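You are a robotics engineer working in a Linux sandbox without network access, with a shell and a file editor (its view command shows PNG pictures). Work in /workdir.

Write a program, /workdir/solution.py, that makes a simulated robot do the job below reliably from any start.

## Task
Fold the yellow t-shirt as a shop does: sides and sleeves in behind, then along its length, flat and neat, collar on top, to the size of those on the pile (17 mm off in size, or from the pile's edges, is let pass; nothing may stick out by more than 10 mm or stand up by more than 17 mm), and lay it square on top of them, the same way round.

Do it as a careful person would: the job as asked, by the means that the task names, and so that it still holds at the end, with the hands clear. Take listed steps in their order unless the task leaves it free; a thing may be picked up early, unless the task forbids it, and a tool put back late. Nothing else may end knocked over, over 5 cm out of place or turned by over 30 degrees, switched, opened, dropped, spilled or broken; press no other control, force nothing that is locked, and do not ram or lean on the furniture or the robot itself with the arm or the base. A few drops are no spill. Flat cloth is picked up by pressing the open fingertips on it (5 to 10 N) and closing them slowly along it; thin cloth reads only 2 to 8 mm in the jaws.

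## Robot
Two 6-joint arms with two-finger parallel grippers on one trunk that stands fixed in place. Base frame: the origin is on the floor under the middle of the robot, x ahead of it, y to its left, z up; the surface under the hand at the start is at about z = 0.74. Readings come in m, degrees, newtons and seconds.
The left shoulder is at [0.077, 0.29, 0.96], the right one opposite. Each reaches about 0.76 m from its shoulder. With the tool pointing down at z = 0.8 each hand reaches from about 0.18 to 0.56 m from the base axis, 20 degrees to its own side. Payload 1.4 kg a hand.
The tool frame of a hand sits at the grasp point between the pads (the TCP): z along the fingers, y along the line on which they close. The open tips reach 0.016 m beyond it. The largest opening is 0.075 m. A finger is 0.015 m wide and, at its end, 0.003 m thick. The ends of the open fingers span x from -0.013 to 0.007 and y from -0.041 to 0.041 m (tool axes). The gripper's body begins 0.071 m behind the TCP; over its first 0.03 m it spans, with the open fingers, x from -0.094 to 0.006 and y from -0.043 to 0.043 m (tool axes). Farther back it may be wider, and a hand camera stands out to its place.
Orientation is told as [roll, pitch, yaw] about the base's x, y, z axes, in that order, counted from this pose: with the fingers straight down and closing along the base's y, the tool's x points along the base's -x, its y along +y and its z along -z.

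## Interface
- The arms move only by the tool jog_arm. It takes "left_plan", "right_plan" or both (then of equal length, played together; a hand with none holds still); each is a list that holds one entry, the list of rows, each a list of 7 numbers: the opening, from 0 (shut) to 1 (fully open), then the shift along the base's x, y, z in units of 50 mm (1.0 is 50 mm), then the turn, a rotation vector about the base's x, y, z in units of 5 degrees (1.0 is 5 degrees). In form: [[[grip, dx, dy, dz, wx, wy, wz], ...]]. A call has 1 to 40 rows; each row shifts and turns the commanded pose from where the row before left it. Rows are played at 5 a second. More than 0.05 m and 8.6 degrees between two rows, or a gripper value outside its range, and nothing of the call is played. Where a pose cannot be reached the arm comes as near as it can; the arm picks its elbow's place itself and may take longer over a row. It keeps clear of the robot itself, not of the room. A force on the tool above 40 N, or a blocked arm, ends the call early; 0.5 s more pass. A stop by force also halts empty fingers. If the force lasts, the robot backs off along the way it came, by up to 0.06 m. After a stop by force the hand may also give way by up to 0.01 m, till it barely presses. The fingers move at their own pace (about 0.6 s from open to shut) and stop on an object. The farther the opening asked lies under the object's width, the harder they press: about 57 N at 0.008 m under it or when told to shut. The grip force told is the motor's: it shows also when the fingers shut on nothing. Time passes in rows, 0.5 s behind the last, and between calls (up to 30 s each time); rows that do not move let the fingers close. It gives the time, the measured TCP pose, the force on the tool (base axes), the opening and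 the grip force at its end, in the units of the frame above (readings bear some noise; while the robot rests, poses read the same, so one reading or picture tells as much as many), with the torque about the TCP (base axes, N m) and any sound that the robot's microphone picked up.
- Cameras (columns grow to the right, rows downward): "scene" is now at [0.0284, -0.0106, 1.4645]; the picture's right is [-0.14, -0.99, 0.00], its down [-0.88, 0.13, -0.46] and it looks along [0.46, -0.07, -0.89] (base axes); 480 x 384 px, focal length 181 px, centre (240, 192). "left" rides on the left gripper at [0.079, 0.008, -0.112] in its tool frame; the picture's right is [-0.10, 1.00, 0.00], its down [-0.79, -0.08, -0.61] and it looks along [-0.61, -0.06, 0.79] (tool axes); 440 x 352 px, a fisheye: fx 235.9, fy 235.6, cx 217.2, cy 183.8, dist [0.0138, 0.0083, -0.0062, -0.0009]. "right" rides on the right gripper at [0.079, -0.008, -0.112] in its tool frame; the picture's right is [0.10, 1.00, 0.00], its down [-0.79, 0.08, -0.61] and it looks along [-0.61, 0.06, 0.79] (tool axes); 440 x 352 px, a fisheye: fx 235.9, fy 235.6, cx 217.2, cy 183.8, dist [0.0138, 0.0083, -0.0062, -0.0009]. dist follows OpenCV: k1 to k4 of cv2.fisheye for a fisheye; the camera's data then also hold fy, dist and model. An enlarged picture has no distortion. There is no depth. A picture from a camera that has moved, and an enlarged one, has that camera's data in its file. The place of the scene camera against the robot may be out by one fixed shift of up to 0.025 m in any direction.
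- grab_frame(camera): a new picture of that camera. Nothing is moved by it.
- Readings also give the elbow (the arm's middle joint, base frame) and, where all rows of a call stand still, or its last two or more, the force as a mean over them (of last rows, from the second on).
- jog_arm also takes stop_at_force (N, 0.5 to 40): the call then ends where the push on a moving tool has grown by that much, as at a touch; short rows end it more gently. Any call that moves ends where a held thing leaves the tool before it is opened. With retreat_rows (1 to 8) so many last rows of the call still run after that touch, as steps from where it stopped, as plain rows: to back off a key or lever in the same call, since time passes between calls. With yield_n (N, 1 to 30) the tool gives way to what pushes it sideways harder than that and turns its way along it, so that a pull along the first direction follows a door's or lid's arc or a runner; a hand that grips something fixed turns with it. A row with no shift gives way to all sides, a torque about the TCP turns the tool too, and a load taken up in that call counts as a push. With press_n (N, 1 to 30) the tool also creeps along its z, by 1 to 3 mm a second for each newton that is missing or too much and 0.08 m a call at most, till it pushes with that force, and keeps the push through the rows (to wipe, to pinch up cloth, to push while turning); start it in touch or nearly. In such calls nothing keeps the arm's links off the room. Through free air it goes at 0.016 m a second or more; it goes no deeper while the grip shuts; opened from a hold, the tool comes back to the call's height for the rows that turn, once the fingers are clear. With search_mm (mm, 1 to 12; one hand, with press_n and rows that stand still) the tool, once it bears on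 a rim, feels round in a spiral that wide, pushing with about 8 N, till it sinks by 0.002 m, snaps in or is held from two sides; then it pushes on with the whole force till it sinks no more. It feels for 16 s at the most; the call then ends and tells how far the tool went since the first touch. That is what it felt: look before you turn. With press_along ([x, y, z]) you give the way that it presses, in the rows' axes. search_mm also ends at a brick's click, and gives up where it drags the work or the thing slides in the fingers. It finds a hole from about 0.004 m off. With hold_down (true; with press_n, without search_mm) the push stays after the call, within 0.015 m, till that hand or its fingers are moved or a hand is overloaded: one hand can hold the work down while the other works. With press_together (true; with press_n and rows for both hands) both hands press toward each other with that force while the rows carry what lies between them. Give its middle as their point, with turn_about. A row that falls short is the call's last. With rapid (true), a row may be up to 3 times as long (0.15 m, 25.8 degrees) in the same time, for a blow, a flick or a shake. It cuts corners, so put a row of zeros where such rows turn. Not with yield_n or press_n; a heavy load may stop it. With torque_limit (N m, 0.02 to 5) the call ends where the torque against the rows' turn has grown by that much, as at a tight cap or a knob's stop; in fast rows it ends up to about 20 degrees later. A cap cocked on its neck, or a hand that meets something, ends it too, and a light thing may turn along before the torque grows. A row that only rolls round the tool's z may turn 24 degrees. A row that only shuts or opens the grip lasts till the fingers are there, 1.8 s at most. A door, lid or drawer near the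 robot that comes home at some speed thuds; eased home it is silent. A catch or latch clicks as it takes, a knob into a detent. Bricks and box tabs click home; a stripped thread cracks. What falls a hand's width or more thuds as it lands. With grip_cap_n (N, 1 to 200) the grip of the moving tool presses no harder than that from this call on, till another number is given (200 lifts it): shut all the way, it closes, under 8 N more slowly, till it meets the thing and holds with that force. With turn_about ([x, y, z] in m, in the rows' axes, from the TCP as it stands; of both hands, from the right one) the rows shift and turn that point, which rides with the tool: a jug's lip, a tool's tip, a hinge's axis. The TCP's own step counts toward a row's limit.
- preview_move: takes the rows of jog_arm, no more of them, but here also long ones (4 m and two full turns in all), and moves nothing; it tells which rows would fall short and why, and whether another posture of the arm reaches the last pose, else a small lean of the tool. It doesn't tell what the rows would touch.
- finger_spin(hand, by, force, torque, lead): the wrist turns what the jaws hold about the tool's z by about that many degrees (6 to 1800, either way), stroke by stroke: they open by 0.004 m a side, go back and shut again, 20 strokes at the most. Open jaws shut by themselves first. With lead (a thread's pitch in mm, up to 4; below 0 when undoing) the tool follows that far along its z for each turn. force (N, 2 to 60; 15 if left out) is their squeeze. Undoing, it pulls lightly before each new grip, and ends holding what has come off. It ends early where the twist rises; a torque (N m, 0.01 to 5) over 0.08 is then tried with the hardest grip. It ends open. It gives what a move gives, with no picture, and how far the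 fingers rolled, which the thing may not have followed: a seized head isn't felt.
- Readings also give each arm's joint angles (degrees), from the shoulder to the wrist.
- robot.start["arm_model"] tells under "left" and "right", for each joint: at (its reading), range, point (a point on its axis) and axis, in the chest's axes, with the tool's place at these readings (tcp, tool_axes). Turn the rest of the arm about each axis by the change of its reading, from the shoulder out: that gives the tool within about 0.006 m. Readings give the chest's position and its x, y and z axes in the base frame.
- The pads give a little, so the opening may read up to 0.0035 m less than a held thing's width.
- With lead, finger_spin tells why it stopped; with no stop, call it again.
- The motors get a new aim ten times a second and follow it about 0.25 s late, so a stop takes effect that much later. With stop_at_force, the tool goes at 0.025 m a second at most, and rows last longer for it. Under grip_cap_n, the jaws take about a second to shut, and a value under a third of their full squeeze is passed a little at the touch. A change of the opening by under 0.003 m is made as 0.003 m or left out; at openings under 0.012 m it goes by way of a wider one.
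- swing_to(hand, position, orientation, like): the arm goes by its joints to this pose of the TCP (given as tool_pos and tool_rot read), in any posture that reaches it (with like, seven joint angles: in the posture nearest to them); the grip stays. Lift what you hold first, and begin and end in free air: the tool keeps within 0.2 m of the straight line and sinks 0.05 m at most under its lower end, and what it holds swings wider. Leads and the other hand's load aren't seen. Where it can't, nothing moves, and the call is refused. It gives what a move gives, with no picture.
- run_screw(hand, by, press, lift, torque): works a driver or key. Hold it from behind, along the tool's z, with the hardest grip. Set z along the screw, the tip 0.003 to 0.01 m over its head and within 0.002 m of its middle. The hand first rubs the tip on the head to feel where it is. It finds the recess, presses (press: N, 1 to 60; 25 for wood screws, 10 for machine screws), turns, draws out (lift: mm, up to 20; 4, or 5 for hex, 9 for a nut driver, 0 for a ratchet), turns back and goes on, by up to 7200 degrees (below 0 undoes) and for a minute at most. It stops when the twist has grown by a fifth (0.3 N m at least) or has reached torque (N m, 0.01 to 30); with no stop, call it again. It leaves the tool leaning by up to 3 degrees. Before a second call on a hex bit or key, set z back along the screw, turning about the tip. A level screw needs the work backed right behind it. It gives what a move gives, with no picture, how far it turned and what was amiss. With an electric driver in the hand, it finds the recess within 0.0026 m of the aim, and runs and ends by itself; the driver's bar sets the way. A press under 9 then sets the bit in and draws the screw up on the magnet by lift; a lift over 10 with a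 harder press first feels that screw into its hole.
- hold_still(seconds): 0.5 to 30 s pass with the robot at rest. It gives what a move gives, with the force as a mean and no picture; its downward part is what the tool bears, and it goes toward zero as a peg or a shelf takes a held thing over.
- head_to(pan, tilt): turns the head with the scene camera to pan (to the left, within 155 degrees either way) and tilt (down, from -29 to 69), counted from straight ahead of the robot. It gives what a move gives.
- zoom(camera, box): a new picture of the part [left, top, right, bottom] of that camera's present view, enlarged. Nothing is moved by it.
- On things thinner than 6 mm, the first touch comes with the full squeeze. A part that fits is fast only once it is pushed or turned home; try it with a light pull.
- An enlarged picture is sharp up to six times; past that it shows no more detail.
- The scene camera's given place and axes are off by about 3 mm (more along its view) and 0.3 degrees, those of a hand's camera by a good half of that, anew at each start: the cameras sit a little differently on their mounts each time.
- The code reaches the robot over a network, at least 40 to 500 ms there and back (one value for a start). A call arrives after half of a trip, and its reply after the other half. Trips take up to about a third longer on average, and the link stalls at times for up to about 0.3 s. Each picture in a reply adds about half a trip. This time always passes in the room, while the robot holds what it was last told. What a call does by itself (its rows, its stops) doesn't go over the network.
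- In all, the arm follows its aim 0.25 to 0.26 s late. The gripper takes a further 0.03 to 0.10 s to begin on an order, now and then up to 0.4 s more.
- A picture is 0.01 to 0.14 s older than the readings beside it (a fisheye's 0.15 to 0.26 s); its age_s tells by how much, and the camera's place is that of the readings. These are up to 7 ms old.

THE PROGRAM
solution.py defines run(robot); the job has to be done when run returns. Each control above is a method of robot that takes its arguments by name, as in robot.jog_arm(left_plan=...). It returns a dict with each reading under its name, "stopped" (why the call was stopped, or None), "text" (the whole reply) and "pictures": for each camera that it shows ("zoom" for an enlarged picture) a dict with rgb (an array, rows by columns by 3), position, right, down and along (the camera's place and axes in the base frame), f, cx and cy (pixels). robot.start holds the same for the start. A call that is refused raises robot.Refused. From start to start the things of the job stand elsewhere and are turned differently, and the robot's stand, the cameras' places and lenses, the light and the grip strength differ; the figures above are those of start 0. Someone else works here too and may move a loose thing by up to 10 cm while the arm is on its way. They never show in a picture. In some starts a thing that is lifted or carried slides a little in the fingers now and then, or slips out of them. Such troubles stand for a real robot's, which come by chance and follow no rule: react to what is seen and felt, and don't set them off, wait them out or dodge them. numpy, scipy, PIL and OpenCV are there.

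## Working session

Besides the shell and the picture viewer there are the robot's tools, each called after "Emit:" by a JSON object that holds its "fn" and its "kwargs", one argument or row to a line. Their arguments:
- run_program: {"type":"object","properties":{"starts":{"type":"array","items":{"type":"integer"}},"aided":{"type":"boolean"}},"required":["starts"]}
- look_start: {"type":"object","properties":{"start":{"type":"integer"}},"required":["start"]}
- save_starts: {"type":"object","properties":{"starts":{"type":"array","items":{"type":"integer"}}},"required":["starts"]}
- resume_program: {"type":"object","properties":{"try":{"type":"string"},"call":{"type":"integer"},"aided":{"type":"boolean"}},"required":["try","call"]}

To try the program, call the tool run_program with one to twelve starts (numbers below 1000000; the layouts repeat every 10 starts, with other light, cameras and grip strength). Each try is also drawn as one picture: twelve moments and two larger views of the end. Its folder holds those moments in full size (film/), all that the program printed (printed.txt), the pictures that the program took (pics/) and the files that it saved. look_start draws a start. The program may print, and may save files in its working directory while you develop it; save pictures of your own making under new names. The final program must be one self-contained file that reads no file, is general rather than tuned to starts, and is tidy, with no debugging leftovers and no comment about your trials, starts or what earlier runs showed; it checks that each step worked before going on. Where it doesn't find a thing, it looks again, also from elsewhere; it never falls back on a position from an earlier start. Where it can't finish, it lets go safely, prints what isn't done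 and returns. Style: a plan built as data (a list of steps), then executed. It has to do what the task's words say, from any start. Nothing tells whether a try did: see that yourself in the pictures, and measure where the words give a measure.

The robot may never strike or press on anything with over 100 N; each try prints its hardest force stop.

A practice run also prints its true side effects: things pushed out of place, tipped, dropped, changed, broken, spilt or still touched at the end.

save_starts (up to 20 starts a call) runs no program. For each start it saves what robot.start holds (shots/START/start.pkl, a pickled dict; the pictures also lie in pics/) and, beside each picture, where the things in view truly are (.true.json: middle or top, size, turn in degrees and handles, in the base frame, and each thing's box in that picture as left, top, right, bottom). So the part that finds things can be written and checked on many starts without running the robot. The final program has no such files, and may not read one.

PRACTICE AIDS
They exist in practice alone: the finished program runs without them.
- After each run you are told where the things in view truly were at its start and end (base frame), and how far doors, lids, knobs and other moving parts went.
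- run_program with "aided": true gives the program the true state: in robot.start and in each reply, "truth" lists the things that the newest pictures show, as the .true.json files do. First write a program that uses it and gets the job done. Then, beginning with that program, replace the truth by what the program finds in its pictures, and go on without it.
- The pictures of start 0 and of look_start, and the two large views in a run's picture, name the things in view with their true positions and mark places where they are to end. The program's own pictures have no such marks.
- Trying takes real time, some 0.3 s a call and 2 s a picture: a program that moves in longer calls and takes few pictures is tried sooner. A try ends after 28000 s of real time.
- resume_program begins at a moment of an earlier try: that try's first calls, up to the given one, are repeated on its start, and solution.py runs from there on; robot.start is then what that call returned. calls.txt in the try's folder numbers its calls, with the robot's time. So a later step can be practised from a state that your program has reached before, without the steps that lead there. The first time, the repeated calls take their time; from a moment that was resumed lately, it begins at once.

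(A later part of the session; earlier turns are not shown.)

View /workdir/dev/m.png

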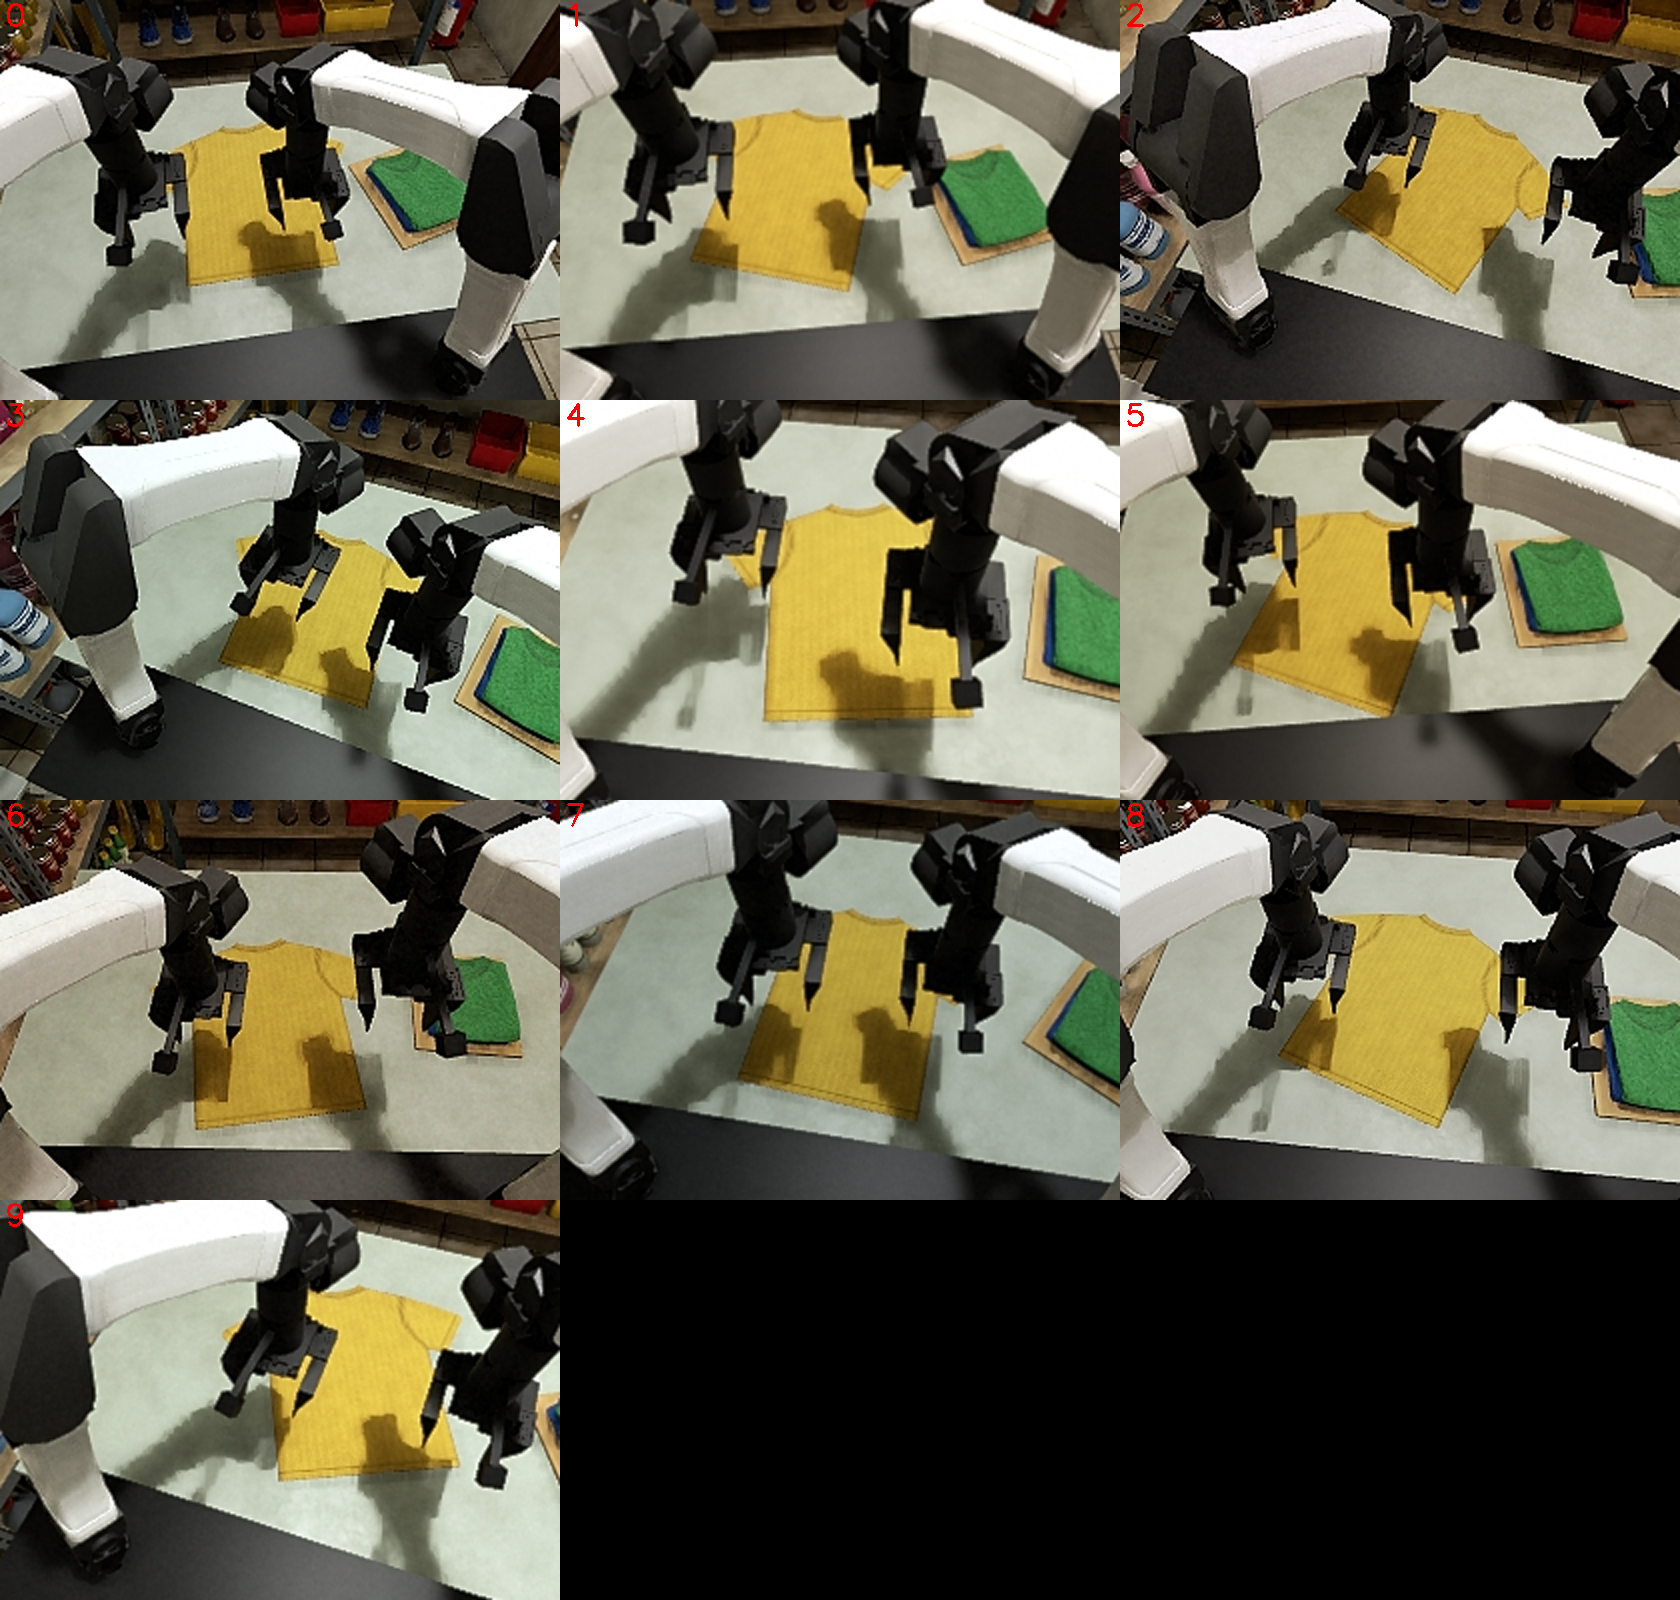

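```bash
cd /workdir; cat > dev/kin.py <<'E'
import numpy as np, pickle
from scipy.spatial.transform import Rotation as Rot
from scipy.optimize import least_squares
S=pickle.load(open('/workdir/shots/0/start.pkl','rb'))
CH=np.array([0,0,0.96])
DOWN=np.diag([-1.,1,-1])
def fk(side,q,allp=False):
    m=S['arm_model'][side]
    R=np.eye(3);t=np.zeros(3);pts=[]
    for i in range(7):
        a=np.array(m['axis'][i]);p=np.array(m['point'][i])
        pts.append(R@p+t+CH)
        if i==2: continue
        r=Rot.from_rotvec(a/np.linalg.norm(a)*np.radians(q[i]-m['at'][i])).as_matrix()
        t=t+R@(p-r@p);R=R@r
    P=R@np.array(m['tcp'])+t+CH
    A=R@np.array(m['tool_axes']).T
    return (P,A,pts) if allp else (P,A)
def ik(side,P,A,q0=None):
    m=S['arm_model'][side]
    idx=[0,1,3,4,5,6]
    lo=np.array([m['range'][i][0] for i in idx]);hi=np.array([m['range'][i][1] for i in idx])
    q0=np.array(m['at'] if q0 is None else q0,float)
    def f(x):
        q=q0.copy();q[idx]=x
        p,a=fk(side,q)
        return np.r_[(p-P)*10,Rot.from_matrix(a@A.T).as_rotvec()]
    r=least_squares(f,np.clip(q0[idx],lo+1e-3,hi-1e-3),bounds=(lo,hi))
    q=q0.copy();q[idx]=r.x
    return q,np.linalg.norm(r.fun)
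if __name__=='__main__':
    for s in ['left','right']:
        m=S['arm_model'][s]
        print(fk(s,m['at']))
        print(np.round(fk(s,[0,0,0,90,90,90,0],True)[2],4),fk(s,[0,0,0,90,90,90,0]))
    for z in [0.756,0.85,0.95]:
      for tilt in [0,10,20,30,45,60,80]:
        ok=[]
        for r in np.arange(0.08,0.8,0.02):
            A=Rot.from_euler('y',-tilt,degrees=True).as_matrix()@DOWN
            q,e=ik('left',np.array([0.06+r,0.3,z]),A)
            if e<2e-3: ok.append(r)
        print(z,tilt,np.round(ok[0],2),np.round(ok[-1],2))
E
python3 dev/kin.py
cat > solution.py <<'E'
import numpy as np, pickle, time
def run(robot):
    s=robot.start
    def move(L,R,n=8):
        r=robot.jog_arm(left_plan=[[[1,*(np.array(L)/0.05/n),0,0,0]]*n],right_plan=[[[1,*(np.array(R)/0.05/n),0,0,0]]*n])
        return r
    r=move(np.array([0.25,0.5,0.95])-s['left_tool_pos'],np.array([0.2,-0.58,0.95])-s['right_tool_pos'],14)
    print(r['text']); print(r['pictures'].keys())
    r=robot.head_to(pan=0,tilt=58)
    print(r['text']); print(r['pictures'].keys())
    out={}
    out['scene']=robot.grab_frame(camera='scene')
    out['z1']=robot.zoom(camera='scene',box=[160,110,320,260])
    out['z2']=robot.zoom(camera='scene',box=[290,140,400,230])
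    out['z3']=robot.zoom(camera='scene',box=[200,120,280,184])
    for k,v in out.items():
        print(k,v['text'],{c:{a:(b if a!='rgb' else b.shape) for a,b in p.items()} for c,p in v['pictures'].items()})
    pickle.dump(out,open('look.pkl','wb'))
    import os; print(os.getcwd(), os.listdir('.'))
    print([a for a in dir(robot) if not a.startswith('_')])
E
```

```text
(array([0.3062, 0.1369, 0.9837]), array([[-0.9999,  0.0034,  0.0108],
       [ 0.0035,  1.    ,  0.0056],
       [-0.0108,  0.0057, -0.9999]]))
[[0.06   0.3    0.9191]
 [0.08   0.3    0.96  ]
 [0.08   0.3    0.96  ]
 [0.08   0.3    1.224 ]
 [0.325  0.3    1.284 ]
 [0.3645 0.3    1.2101]
 [0.325  0.3    1.1747]] (array([0.2809787 , 0.30003463, 1.04367589]), array([[-9.99964449e-01, -2.59899138e-05, -1.73220116e-05],
       [ 1.27906738e-05,  1.00002202e+00, -8.66974005e-05],
       [-2.27977237e-06, -2.39894835e-05, -9.99974001e-01]]))
(array([ 0.3186, -0.1018,  0.9534]), array([[-0.9999, -0.0055,  0.0103],
       [-0.0054,  1.    ,  0.008 ],
       [-0.0104,  0.0079, -0.9999]]))
[[ 0.06   -0.3     0.9191]
 [ 0.08   -0.3     0.96  ]
 [ 0.08   -0.3     0.96  ]
 [ 0.0799 -0.3     1.224 ]
 [ 0.325  -0.3     1.284 ]
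 [ 0.3645 -0.3     1.21  ]
 [ 0.325  -0.3     1.1747]] (array([ 0.28103198, -0.29998434,  1.04374442]), array([[-9.99968654e-01, -4.19815379e-05,  8.48141139e-05],
       [-2.46952724e-05,  1.00004633e+00,  3.98172772e-07],
       [-1.41603583e-04, -4.37460236e-05, -9.99985046e-01]]))
0.756 0 0.08 0.48
0.756 10 0.1 0.52
0.756 20 0.14 0.56
0.756 30 0.2 0.6
0.756 45 0.26 0.66
0.756 60 0.32 0.72
0.756 80 0.52 0.74
0.85 0 0.08 0.46
0.85 10 0.08 0.5
0.85 20 0.08 0.56
0.85 30 0.08 0.6
0.85 45 0.14 0.66
0.85 60 0.28 0.72
0.85 80 0.42 0.76
0.95 0 0.08 0.4
0.95 10 0.08 0.46
0.95 20 0.08 0.52
0.95 30 0.08 0.56
0.95 45 0.08 0.62
0.95 60 0.16 0.7
0.95 80 0.3 0.76
```

Emit:
{"fn": "run_program", "kwargs": {
  "starts": [0],
  "aided": true
}}

```text
start 0: the program ran to its end; ended at 5 s after 6 calls; force stops 0; side effects: none; picture: runs/003_start0/film.png
truly, at the start (base frame, m): yellow t-shirt middle [0.549, -0.022, 0.742], its own corners (two of the hem, then the upper outer ends) [[0.32, -0.191, 0.742], [0.316, 0.142, 0.742], [0.661, 0.232, 0.743], [0.667, -0.273, 0.743]], the middle of its top edge [0.752, -0.019, 0.742], 100% lying open; folded green t-shirt middle [0.484, -0.418, 0.78], turned -74.0 degrees; folded blue t-shirt middle [0.493, -0.406, 0.759], turned -76.0 degrees; linen board middle [0.488, -0.412, 0.744], turned -75.0 degrees
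truly, at the end (base frame, m): yellow t-shirt middle [0.549, -0.022, 0.742], its own corners (two of the hem, then the upper outer ends) [[0.32, -0.191, 0.742], [0.316, 0.142, 0.742], [0.661, 0.232, 0.743], [0.667, -0.273, 0.743]], the middle of its top edge [0.752, -0.019, 0.742], 100% lying open; folded green t-shirt middle [0.484, -0.418, 0.78], turned -74.0 degrees; folded blue t-shirt middle [0.493, -0.406, 0.759], turned -76.0 degrees; linen board middle [0.488, -0.412, 0.744], turned -75.0 degrees
0.0, 96.2, 70.3, 90.3, -57.3]
right_elbow: [0.1031, -0.3659, 1.217]
left joints allow a turn about the tool's z of: [70.0, -170.0]
right joints allow a turn about the tool's z of: [180.0, -60.0]
chest position: [-0.0002, 0.0001, 0.9601]
chest axes: [[1.0, 0.0, 0.0], [0.0, 1.0, 0.0], [0.0, 0.0, 1.0]]
head pan, tilt: [-8.1, 62.6]
dict_keys([])
time_s: 4.6
left_tool_pos: [0.2455, 0.4969, 0.9523]
left_tool_rot: [0.6, 0.3, -0.1]
left_ft_force: [-2.8, -3.6, -1.9]
left_wrist_torque: [0.03, 0.1, 0.02]
left_opening: 0.0749
left_grasp_force: 0.0
left_joint angles: [-40.2, 6.8, 0.0, 103.8, 69.3, 90.7, -40.3]
left_elbow: [0.0988, 0.3329, 1.222]
right_tool_pos: [0.1962, -0.58, 0.9532]
right_tool_rot: [-0.7, -0.2, 0.1]
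right_ft_force: [-2.7, 4.6, -1.6]
right_wrist_torque: [-0.14, 0.08, -0.03]
right_opening: 0.0749
right_grasp_force: 0.0
right_joint angles: [-57.1, 12.9, 0.0, 96.2, 70.2, 90.3, -57.2]
right_elbow: [0.1031, -0.3659, 1.217]
chest position: [-0.0002, 0.0001, 0.9601]
chest axes: [[1.0, 0.0, 0.0], [0.0, 1.0, 0.0], [0.0, 0.0, 1.0]]
head pan, tilt: [0.1, 58.0]
dict_keys([])
scene taken {'scene': {'position': array([3.6200e-02, 2.0000e-04, 1.4708e+00]), 'right': array([ 0.0016, -1.    ,  0.    ]), 'down': array([-0.8478, -0.0013, -0.5303]), 'along': array([ 5.303e-01,  8.000e-04, -8.478e-01]), 'f': 181.2, 'cx': 240.0, 'cy': 192.0, 'age_s': 0.05, 'rgb': (384, 480, 3)}}
z1 2.56 times; it has an f, cx and cy of its own {'zoom': {'position': array([3.6200e-02, 2.0000e-04, 1.4708e+00]), 'right': array([ 0.0016, -1.    ,  0.    ]), 'down': array([-0.8478, -0.0013, -0.5304]), 'along': array([ 5.303e-01,  8.000e-04, -8.478e-01]), 'f': 464.0, 'cx': 240.0, 'cy': 209.9, 'age_s': 0.036, 'rgb': (384, 480, 3)}}
z2 4.27 times; it has an f, cx and cy of its own {'zoom': {'position': array([3.6200e-02, 2.0000e-04, 1.4708e+00]), 'right': array([ 0.0016, -1.    ,  0.    ]), 'down': array([-0.8478, -0.0013, -0.5304]), 'along': array([ 5.304e-01,  8.000e-04, -8.478e-01]), 'f': 773.3, 'cx': -208.0, 'cy': 221.9, 'age_s': 0.042, 'rgb': (384, 480, 3)}}
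z3 6.00 times; it has an f, cx and cy of its own {'zoom': {'position': array([3.6200e-02, 2.0000e-04, 1.4708e+00]), 'right': array([ 0.0016, -1.    ,  0.    ]), 'down': array([-0.8478, -0.0013, -0.5304]), 'along': array([ 5.304e-01,  8.000e-04, -8.478e-01]), 'f': 1087.5, 'cx': 240.0, 'cy': 432.0, 'age_s': 0.048, 'rgb': (384, 480, 3)}}
/workdir/runs/003_start0 ['.link', 'solution.py', 'printed.txt', 'pics', 'look.pkl']
['Refused', 'start']
```

```bash
cd /workdir; ls -R runs/003_start0; cat runs/003_start0/calls.txt; head -30 runs/003_start0/printed.txt; python3 -c "
import pickle,numpy as np,cv2
o=pickle.load(open('runs/003_start0/look.pkl','rb'))
ims=[list(v['pictures'].values())[0]['rgb'] for v in o.values()]
M=np.vstack([np.hstack(ims[:2]),np.hstack(ims[2:])])
cv2.imwrite('dev/m.png',cv2.resize(M[...,::-1],None,fx=1.6,fy=1.6,interpolation=cv2.INTER_CUBIC))
print(o['z1'].keys(), o['z1'].get('truth'))
"
```

```text
runs/003_start0:
calls.txt
film
film.png
look.pkl
pics
printed.txt
solution.py

runs/003_start0/film:
00_0s.png
01_0s.png
02_0s.png
03_5s.png
04_5s.png
05_5s.png
06_5s.png
07_5s.png
08_5s.png
09_5s.png
10_5s.png
11_5s.png

runs/003_start0/pics:
000_left.json
000_left.png
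000_right.json
000_right.png
000_scene.json
000_scene.png
003_scene.json
003_scene.png
004_zoom.json
004_zoom.png
005_zoom.json
005_zoom.png
006_zoom.json
006_zoom.png
1 3.4 s jog_arm
2 4.6 s head_to
3 4.7 s grab_frame
4 4.8 s zoom
5 4.9 s zoom
6 5.0 s zoom
time_s: 3.4
left_tool_pos: [0.2456, 0.4968, 0.9523]
left_tool_rot: [0.6, 0.3, -0.1]
left_ft_force: [-4.8, -6.4, -2.6]
left_wrist_torque: [0.05, 0.17, 0.12]
left_opening: 0.0749
left_grasp_force: 0.1
left_joint angles: [-40.2, 6.8, 0.0, 103.8, 69.3, 90.7, -40.4]
left_elbow: [0.0988, 0.3329, 1.222]
right_tool_pos: [0.196, -0.5797, 0.9532]
right_tool_rot: [-0.6, -0.1, 0.1]
right_ft_force: [-2.8, 5.7, -2.2]
right_wrist_torque: [-0.16, 0.04, -0.06]
right_opening: 0.0749
right_grasp_force: 0.1
right_joint angles: [-57.1, 12.9, 0.0, 96.2, 70.3, 90.3, -57.3]
right_elbow: [0.1031, -0.3659, 1.217]
left joints allow a turn about the tool's z of: [70.0, -170.0]
right joints allow a turn about the tool's z of: [180.0, -60.0]
chest position: [-0.0002, 0.0001, 0.9601]
chest axes: [[1.0, 0.0, 0.0], [0.0, 1.0, 0.0], [0.0, 0.0, 1.0]]
head pan, tilt: [-8.1, 62.6]
dict_keys([])
time_s: 4.6
left_tool_pos: [0.2455, 0.4969, 0.9523]
left_tool_rot: [0.6, 0.3, -0.1]
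left_ft_force: [-2.8, -3.6, -1.9]
left_wrist_torque: [0.03, 0.1, 0.02]
left_opening: 0.0749
left_grasp_force: 0.0
dict_keys(['stopped', 'text', '2.56 times; it has an f, cx and cy of its own', 'truth', 'pictures']) [{'name': 'yellow t-shirt', 'centre': [0.549, -0.022, 0.742], 'corners': [[0.316, 0.142, 0.742], [0.32, -0.191, 0.742], [0.667, -0.273, 0.743], [0.661, 0.232, 0.743]], 'top_z': 0.748, 'own_corners': [[0.32, -0.191, 0.742], [0.316, 0.142, 0.742], [0.661, 0.232, 0.743], [0.667, -0.273, 0.743]], 'lies_open': 1.0, 'neck': [0.752, -0.019, 0.742]}, {'name': 'folded green t-shirt', 'centre': [0.484, -0.418, 0.78], 'size': [0.189, 0.229, 0.021], 'yaw': -74.0, 'tilt': 0, 'foot_top_z': [0.77, 0.791]}, {'name': 'folded blue t-shirt', 'centre': [0.493, -0.406, 0.759], 'size': [0.189, 0.229, 0.021], 'yaw': -76.0, 'tilt': 0, 'foot_top_z': [0.747, 0.771]}, {'name': 'linen board', 'centre': [0.488, -0.412, 0.744], 'size': [0.22, 0.26, 0.009], 'yaw': -75.0, 'tilt': 0, 'foot_top_z': [0.74, 0.749]}]
```

View /workdir/dev/m.png

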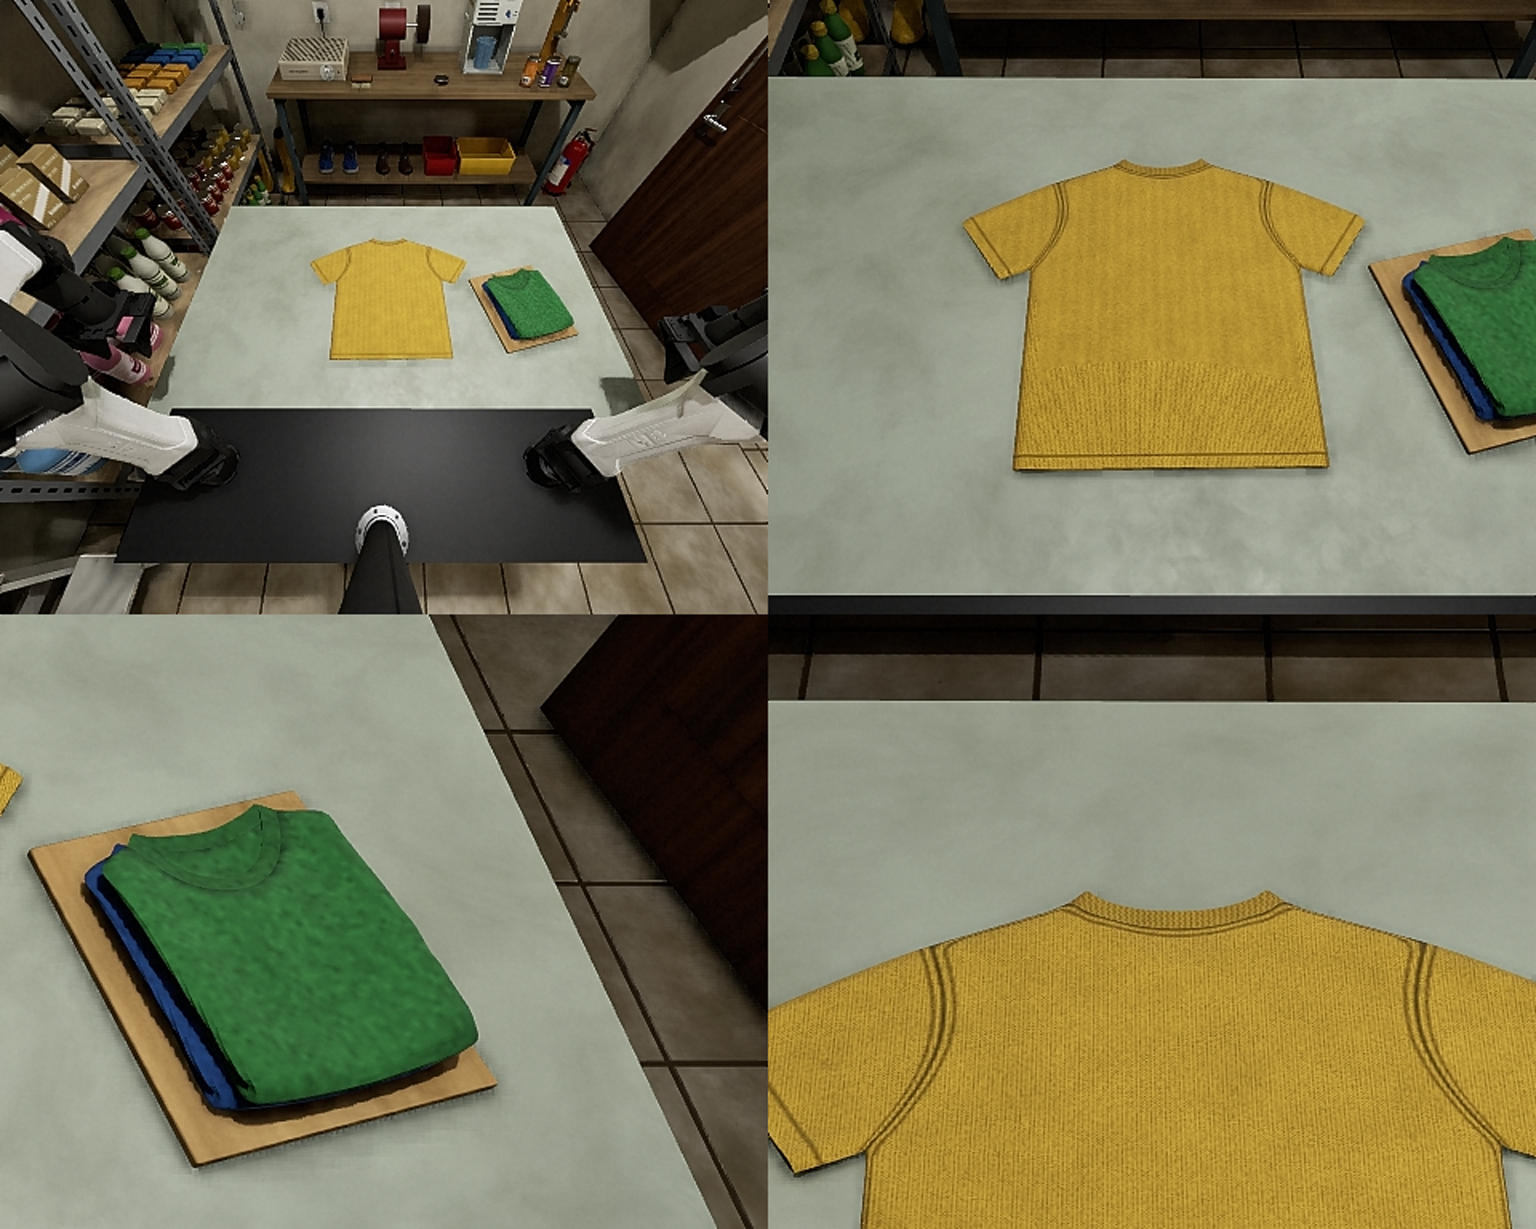

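View /workdir/runs/003_start0/film.png

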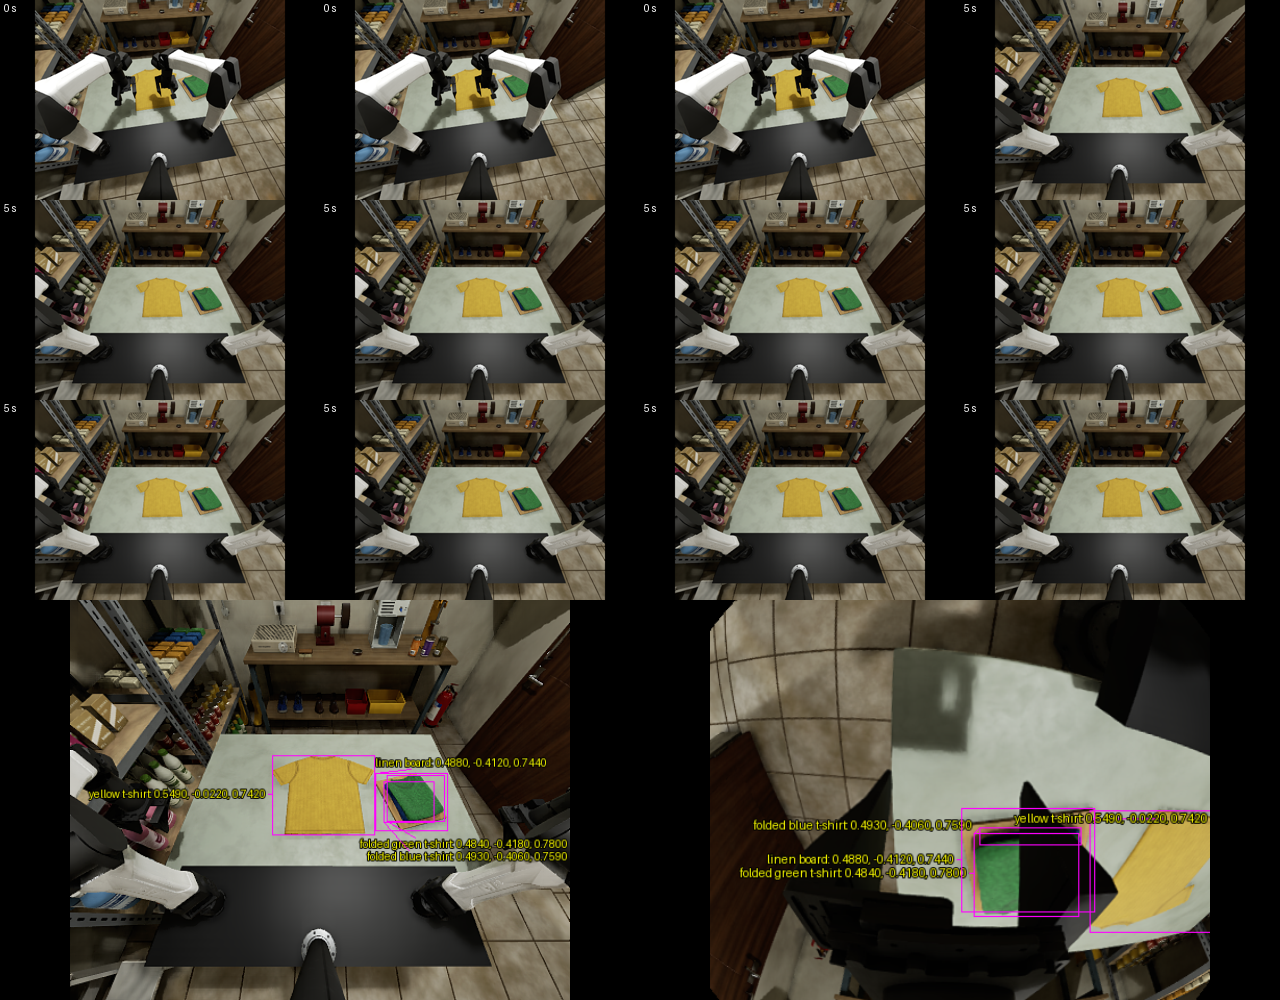

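```bash
cd /workdir; cat > dev/lib0.py <<'E'
import numpy as np, pickle, time, cv2
from scipy.spatial.transform import Rotation as Rot
H=('left','right')
def rot(rpy): return Rot.from_euler('xyz',rpy,degrees=True)
class B:
    def __init__(s,robot):
        s.r=robot; s.last=robot.start
        s.p={h:np.array(robot.start[h+'_tool_pos']) for h in H}
        s.q={h:rot(robot.start[h+'_tool_rot']) for h in H}
        s.g={h:1.0 if robot.start[h+'_opening']>0.07 else (0 if robot.start[h+'_grasp_force']>5 else robot.start[h+'_opening']/0.075) for h in H}
        s.n=0
    def show(s,tag,hs=H):
        r=s.last
        for h in hs:
            print(f"{tag:10s} t={r['time_s']:.1f} {h[0]} cmd={np.round(s.p[h],4)} err={np.round((r[h+'_tool_pos']-s.p[h])*1000,1)} rot={r[h+'_tool_rot']} F={r[h+'_ft_force']} op={r[h+'_opening']} gf={r[h+'_grasp_force']} stop={r['stopped']}")
    def go(s,tag,step=0.03,n=None,hold=0,**kw):
        T={h:kw.pop(h) for h in H if h in kw}
        N=1
        D={}
        for h,t in T.items():
            p=np.array(t.get('p',s.p[h]),float)+np.array(t.get('d',[0,0,0]));q=t.get('q',s.q[h])
            if not isinstance(q,Rot): q=rot(q)
            w=(q*s.q[h].inv()).as_rotvec(degrees=True)
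            D[h]=(p,q,p-s.p[h],w,t.get('g',s.g[h]))
            N=max(N,int(np.ceil(np.linalg.norm(p-s.p[h])/step)),int(np.ceil(np.linalg.norm(w)/8)))
        N=n or N
        plans={}
        for h,(p,q,d,w,g) in D.items():
            rows=[[float(s.g[h]+(g-s.g[h])*(i+1)/N),*map(float,d/N/0.05),*map(float,w/N/5)] for i in range(N)]+[[g,0,0,0,0,0,0]]*hold
            plans[h+'_plan']=[rows]
            s.p[h],s.q[h],s.g[h]=p,q,g
        s.last=s.r.jog_arm(**plans,**kw)
        s.show(tag,list(T))
        return s.last
    def pic(s,name,box=None,cam='scene'):
        r=s.r.zoom(camera=cam,box=box) if box else s.r.grab_frame(camera=cam)
        p=list(r['pictures'].values())[0]
        s.n+=1
        cv2.imwrite(f'{s.n:02d}_{name}.png',p['rgb'][...,::-1])
        pickle.dump((p,r.get('truth')),open(f'{s.n:02d}_{name}.pkl','wb'))
        return p
E
cat > dev/mont.py <<'E'
import sys,glob,cv2,numpy as np,os
args=sys.argv[1:]
cols=3;sc=1.0
fs=[]
for a in args:
    if a.startswith('c='): cols=int(a[2:])
    elif a.startswith('s='): sc=float(a[2:])
    else: fs+=sorted(glob.glob(a))
ims=[]
for f in fs:
    im=cv2.imread(f)
    im=cv2.resize(im,None,fx=sc,fy=sc,interpolation=cv2.INTER_AREA if sc<1 else cv2.INTER_CUBIC)
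    t=f.split('/');lab=(t[-2].split('start')[-1]+' ' if len(t)>1 else '')+t[-1][:-4]
    cv2.putText(im,lab,(4,14),0,0.5,(0,0,0),3);cv2.putText(im,lab,(4,14),0,0.5,(255,255,255),1)
    ims.append(im)
h=max(i.shape[0] for i in ims);w=max(i.shape[1] for i in ims)
rows=-(-len(ims)//cols)
M=np.zeros((rows*h,cols*w,3),np.uint8)
for k,im in enumerate(ims):
    M[k//cols*h:k//cols*h+im.shape[0],k%cols*w:k%cols*w+im.shape[1]]=im
cv2.imwrite('/workdir/dev/m.png',M)
print(len(ims),M.shape)
E
cat > solution.py <<'E'
import sys; sys.path.insert(0,'/workdir/dev')
from lib0 import *
def run(robot):
    t0=time.time()
    b=B(robot)
    robot.head_to(pan=0,tilt=58)
    b.go('out',left=dict(p=[0.33,0.25,0.82],q=[0,0,0]),right=dict(p=[0.25,-0.5,0.95],q=[0,0,0]))
    b.go('zero',left=dict(),n=3)
    b.go('zero',left=dict(),n=3)
    b.go('down',left=dict(p=[0.33,0.25,0.77],g=0.5))
    for i in range(8):
        b.go('step',left=dict(d=[0,0,-0.004]),n=1,hold=2)
    b.pic('touch',[150,160,230,224])
    b.go('up',left=dict(p=[0.33,0.25,0.78]))
    b.go('over',left=dict(p=[0.345,0.122,0.775]))
    r=b.go('press',left=dict(),n=10,press_n=7)
    print(r['text'])
    b.pic('press',[170,170,250,234])
    b.go('close',left=dict(g=0),n=8,hold=2,press_n=7)
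    b.pic('closed',[170,170,250,234])
    b.pic('closed',cam='left')
    b.go('zero',left=dict(),n=3)
    b.go('lift',left=dict(d=[0,-0.03,0.06]),step=0.015)
    b.pic('lift',[170,150,280,234])
    b.pic('lift',cam='left')
    b.go('lift',left=dict(d=[0,-0.05,0.06]),step=0.015)
    b.pic('lift',[160,110,320,260])
    b.pic('lift',cam='left')
    print('wall',time.time()-t0)
E
```

```text
(no output)
```

Emit:
{"fn": "run_program", "kwargs": {
  "starts": [0],
  "aided": true
}}

```text
start 0: the program ran to its end; ended at 37 s after 28 calls; force stops 0; side effects: shirt is still touched; picture: runs/004_start0/film.png
truly, at the start (base frame, m): yellow t-shirt middle [0.549, -0.022, 0.742], its own corners (two of the hem, then the upper outer ends) [[0.32, -0.191, 0.742], [0.316, 0.142, 0.742], [0.661, 0.232, 0.743], [0.667, -0.273, 0.743]], the middle of its top edge [0.752, -0.019, 0.742], 100% lying open; folded green t-shirt middle [0.484, -0.418, 0.78], turned -74.0 degrees; folded blue t-shirt middle [0.493, -0.406, 0.759], turned -76.0 degrees; linen board middle [0.488, -0.412, 0.744], turned -75.0 degrees
truly, at the end (base frame, m): yellow t-shirt middle [0.531, -0.029, 0.751], its own corners (two of the hem, then the upper outer ends) [[0.31, -0.193, 0.742], [0.32, 0.057, 0.827], [0.592, 0.213, 0.742], [0.661, -0.263, 0.742]], the middle of its top edge [0.735, -0.006, 0.742], 91% lying open; folded green t-shirt middle [0.484, -0.418, 0.78], turned -74.0 degrees; folded blue t-shirt middle [0.493, -0.406, 0.759], turned -76.0 degrees; linen board middle [0.488, -0.412, 0.744], turned -75.0 degrees
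t=12.8 l cmd=[0.33  0.25  0.754] err=[ 3.1 -0.5  4.5] rot=[0.6, -0.8, 0.1] F=[0.4, -0.9, 1.5] op=0.0374 gf=0.1 stop=None
step       t=14.0 l cmd=[0.33 0.25 0.75] err=[ 2.3 -0.5  5.5] rot=[0.6, -0.8, 0.1] F=[-0.7, -0.1, 3.7] op=0.0374 gf=0.0 stop=None
step       t=15.3 l cmd=[0.33  0.25  0.746] err=[ 2.4 -0.1  9.3] rot=[0.5, -0.8, 0.1] F=[-1.3, -1.3, 7.0] op=0.0374 gf=0.0 stop=None
step       t=16.7 l cmd=[0.33  0.25  0.742] err=[ 2.4 -0.2 13.1] rot=[0.5, -0.8, 0.1] F=[-2.7, -0.6, 11.3] op=0.0374 gf=0.0 stop=None
step       t=17.9 l cmd=[0.33  0.25  0.738] err=[ 2.4  0.  16.7] rot=[0.3, -0.6, 0.1] F=[-4.8, 0.6, 14.4] op=0.0374 gf=0.2 stop=None
up         t=19.0 l cmd=[0.33 0.25 0.78] err=[-5.5  2.1 -4.8] rot=[0.5, 0.8, 0.2] F=[-0.8, -2.0, -3.9] op=0.0374 gf=0.1 stop=None
over       t=20.6 l cmd=[0.345 0.122 0.775] err=[-0.1  1.7  2.5] rot=[-0.3, -0.8, -0.1] F=[-2.6, 2.6, 2.3] op=0.0374 gf=0.1 stop=None
press      t=23.2 l cmd=[0.345 0.122 0.775] err=[  1.6   0.1 -17.6] rot=[-0.2, -0.6, -0.1] F=[-1.6, 2.2, 6.6] op=0.0374 gf=0.1 stop=None
time_s: 23.2
left_tool_pos: [0.3466, 0.1221, 0.7574]
left_tool_rot: [-0.2, -0.6, -0.1]
left_ft_force: [-1.6, 2.2, 6.6]
left_mean force: [-1.43, 1.22, 4.3]
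left_wrist_torque: [0.02, 0.02, 0.0]
left_opening: 0.0374
left_grasp_force: 0.1
left_joint angles: [28.3, 38.6, 0.0, 107.0, 33.8, 90.1, 28.3]
left_elbow: [0.2228, 0.2119, 1.166]
right_tool_pos: [0.2475, -0.5013, 0.9529]
right_tool_rot: [-1.0, 0.1, -0.3]
right_ft_force: [-1.9, 4.2, -1.6]
right_mean force: [-2.31, 2.86, -1.32]
right_wrist_torque: [-0.12, 0.02, -0.01]
right_opening: 0.0749
right_grasp_force: 0.0
right_joint angles: [-40.6, 7.4, 0.0, 102.8, 69.2, 90.8, -40.3]
right_elbow: [0.1011, -0.3349, 1.2219]
left joints allow a turn about the tool's z of: [150.0, -90.0]
chest position: [-0.0003, 0.0001, 0.9601]
chest axes: [[1.0, 0.0, 0.0001], [0.0, 1.0, 0.0], [-0.0001, 0.0, 1.0]]
head pan, tilt: [0.0, 58.0]
close      t=31.6 l cmd=[0.345 0.122 0.775] err=[  2.4  -3.7 -18. ] rot=[-1.4, -0.6, 0.0] F=[-1.7, 1.2, 10.4] op=0.0042 gf=16.2 stop=None
zero       t=33.1 l cmd=[0.345 0.122 0.775] err=[  2.5  -3.7 -18. ] rot=[-1.4, -0.6, 0.0] F=[-2.1, 1.0, 11.0] op=0.0042 gf=16.6 stop=None
lift       t=34.7 l cmd=[0.345 0.092 0.835] err=[ -4.2   4.  -43.7] rot=[-0.3, 1.1, -0.1] F=[2.1, 0.3, -3.4] op=0.0038 gf=15.7 stop=None
lift       t=36.8 l cmd=[0.345 0.042 0.895] err=[ -2.6   0.4 -39.2] rot=[-0.6, 0.7, 0.0] F=[2.2, -0.3, -2.4] op=0.0038 gf=15.8 stop=None
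wall 199.2434766292572
```

```bash
cd /workdir; d=$(ls -d runs/* | tail -1); cat $d/printed.txt; python3 dev/mont.py "$d/[0-9]*.png" c=3
```

```text
out        t=4.6 l cmd=[0.33 0.25 0.82] err=[ 2.2 -0.2  5.4] rot=[0.6, -0.7, 0.1] F=[-0.3, -0.2, 2.0] op=0.0749 gf=0.1 stop=None
out        t=4.6 r cmd=[ 0.25 -0.5   0.95] err=[-3.1 -0.2  2.1] rot=[-0.9, 0.4, -0.2] F=[-4.2, 4.5, -2.2] op=0.0749 gf=0.0 stop=None
zero       t=5.8 l cmd=[0.33 0.25 0.82] err=[ 2.1 -0.1  5.4] rot=[0.6, -0.7, 0.1] F=[-0.2, -0.3, 1.6] op=0.0749 gf=0.1 stop=None
zero       t=7.0 l cmd=[0.33 0.25 0.82] err=[ 2.  -0.1  5.3] rot=[0.6, -0.7, 0.1] F=[-0.1, -0.3, 2.4] op=0.0749 gf=0.0 stop=None
down       t=8.0 l cmd=[0.33 0.25 0.77] err=[ 2.1 -0.8  4.7] rot=[0.5, -1.0, 0.0] F=[-1.5, 0.0, 3.8] op=0.0374 gf=0.2 stop=None
step       t=9.2 l cmd=[0.33  0.25  0.766] err=[ 1.4 -0.3  5. ] rot=[0.6, -0.7, 0.1] F=[0.7, -1.6, 2.2] op=0.0374 gf=0.1 stop=None
step       t=10.4 l cmd=[0.33  0.25  0.762] err=[1.5 0.1 4.5] rot=[0.6, -0.6, 0.1] F=[-0.6, -0.6, 3.3] op=0.0374 gf=0.0 stop=None
step       t=11.6 l cmd=[0.33  0.25  0.758] err=[ 2.5 -0.3  5.2] rot=[0.6, -0.7, 0.1] F=[0.4, -1.0, 1.8] op=0.0374 gf=0.0 stop=None
step       t=12.8 l cmd=[0.33  0.25  0.754] err=[ 3.1 -0.5  4.5] rot=[0.6, -0.8, 0.1] F=[0.4, -0.9, 1.5] op=0.0374 gf=0.1 stop=None
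step       t=14.0 l cmd=[0.33 0.25 0.75] err=[ 2.3 -0.5  5.5] rot=[0.6, -0.8, 0.1] F=[-0.7, -0.1, 3.7] op=0.0374 gf=0.0 stop=None
step       t=15.3 l cmd=[0.33  0.25  0.746] err=[ 2.4 -0.1  9.3] rot=[0.5, -0.8, 0.1] F=[-1.3, -1.3, 7.0] op=0.0374 gf=0.0 stop=None
step       t=16.7 l cmd=[0.33  0.25  0.742] err=[ 2.4 -0.2 13.1] rot=[0.5, -0.8, 0.1] F=[-2.7, -0.6, 11.3] op=0.0374 gf=0.0 stop=None
step       t=17.9 l cmd=[0.33  0.25  0.738] err=[ 2.4  0.  16.7] rot=[0.3, -0.6, 0.1] F=[-4.8, 0.6, 14.4] op=0.0374 gf=0.2 stop=None
up         t=19.0 l cmd=[0.33 0.25 0.78] err=[-5.5  2.1 -4.8] rot=[0.5, 0.8, 0.2] F=[-0.8, -2.0, -3.9] op=0.0374 gf=0.1 stop=None
over       t=20.6 l cmd=[0.345 0.122 0.775] err=[-0.1  1.7  2.5] rot=[-0.3, -0.8, -0.1] F=[-2.6, 2.6, 2.3] op=0.0374 gf=0.1 stop=None
press      t=23.2 l cmd=[0.345 0.122 0.775] err=[  1.6   0.1 -17.6] rot=[-0.2, -0.6, -0.1] F=[-1.6, 2.2, 6.6] op=0.0374 gf=0.1 stop=None
time_s: 23.2
left_tool_pos: [0.3466, 0.1221, 0.7574]
left_tool_rot: [-0.2, -0.6, -0.1]
left_ft_force: [-1.6, 2.2, 6.6]
left_mean force: [-1.43, 1.22, 4.3]
left_wrist_torque: [0.02, 0.02, 0.0]
left_opening: 0.0374
left_grasp_force: 0.1
left_joint angles: [28.3, 38.6, 0.0, 107.0, 33.8, 90.1, 28.3]
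left_elbow: [0.2228, 0.2119, 1.166]
right_tool_pos: [0.2475, -0.5013, 0.9529]
right_tool_rot: [-1.0, 0.1, -0.3]
right_ft_force: [-1.9, 4.2, -1.6]
right_mean force: [-2.31, 2.86, -1.32]
right_wrist_torque: [-0.12, 0.02, -0.01]
right_opening: 0.0749
right_grasp_force: 0.0
right_joint angles: [-40.6, 7.4, 0.0, 102.8, 69.2, 90.8, -40.3]
right_elbow: [0.1011, -0.3349, 1.2219]
left joints allow a turn about the tool's z of: [150.0, -90.0]
chest position: [-0.0003, 0.0001, 0.9601]
chest axes: [[1.0, 0.0, 0.0001], [0.0, 1.0, 0.0], [-0.0001, 0.0, 1.0]]
head pan, tilt: [0.0, 58.0]
close      t=31.6 l cmd=[0.345 0.122 0.775] err=[  2.4  -3.7 -18. ] rot=[-1.4, -0.6, 0.0] F=[-1.7, 1.2, 10.4] op=0.0042 gf=16.2 stop=None
zero       t=33.1 l cmd=[0.345 0.122 0.775] err=[  2.5  -3.7 -18. ] rot=[-1.4, -0.6, 0.0] F=[-2.1, 1.0, 11.0] op=0.0042 gf=16.6 stop=None
lift       t=34.7 l cmd=[0.345 0.092 0.835] err=[ -4.2   4.  -43.7] rot=[-0.3, 1.1, -0.1] F=[2.1, 0.3, -3.4] op=0.0038 gf=15.7 stop=None
lift       t=36.8 l cmd=[0.345 0.042 0.895] err=[ -2.6   0.4 -39.2] rot=[-0.6, 0.7, 0.0] F=[2.2, -0.3, -2.4] op=0.0038 gf=15.8 stop=None
wall 199.2434766292572
8 (1152, 1440, 3)
```

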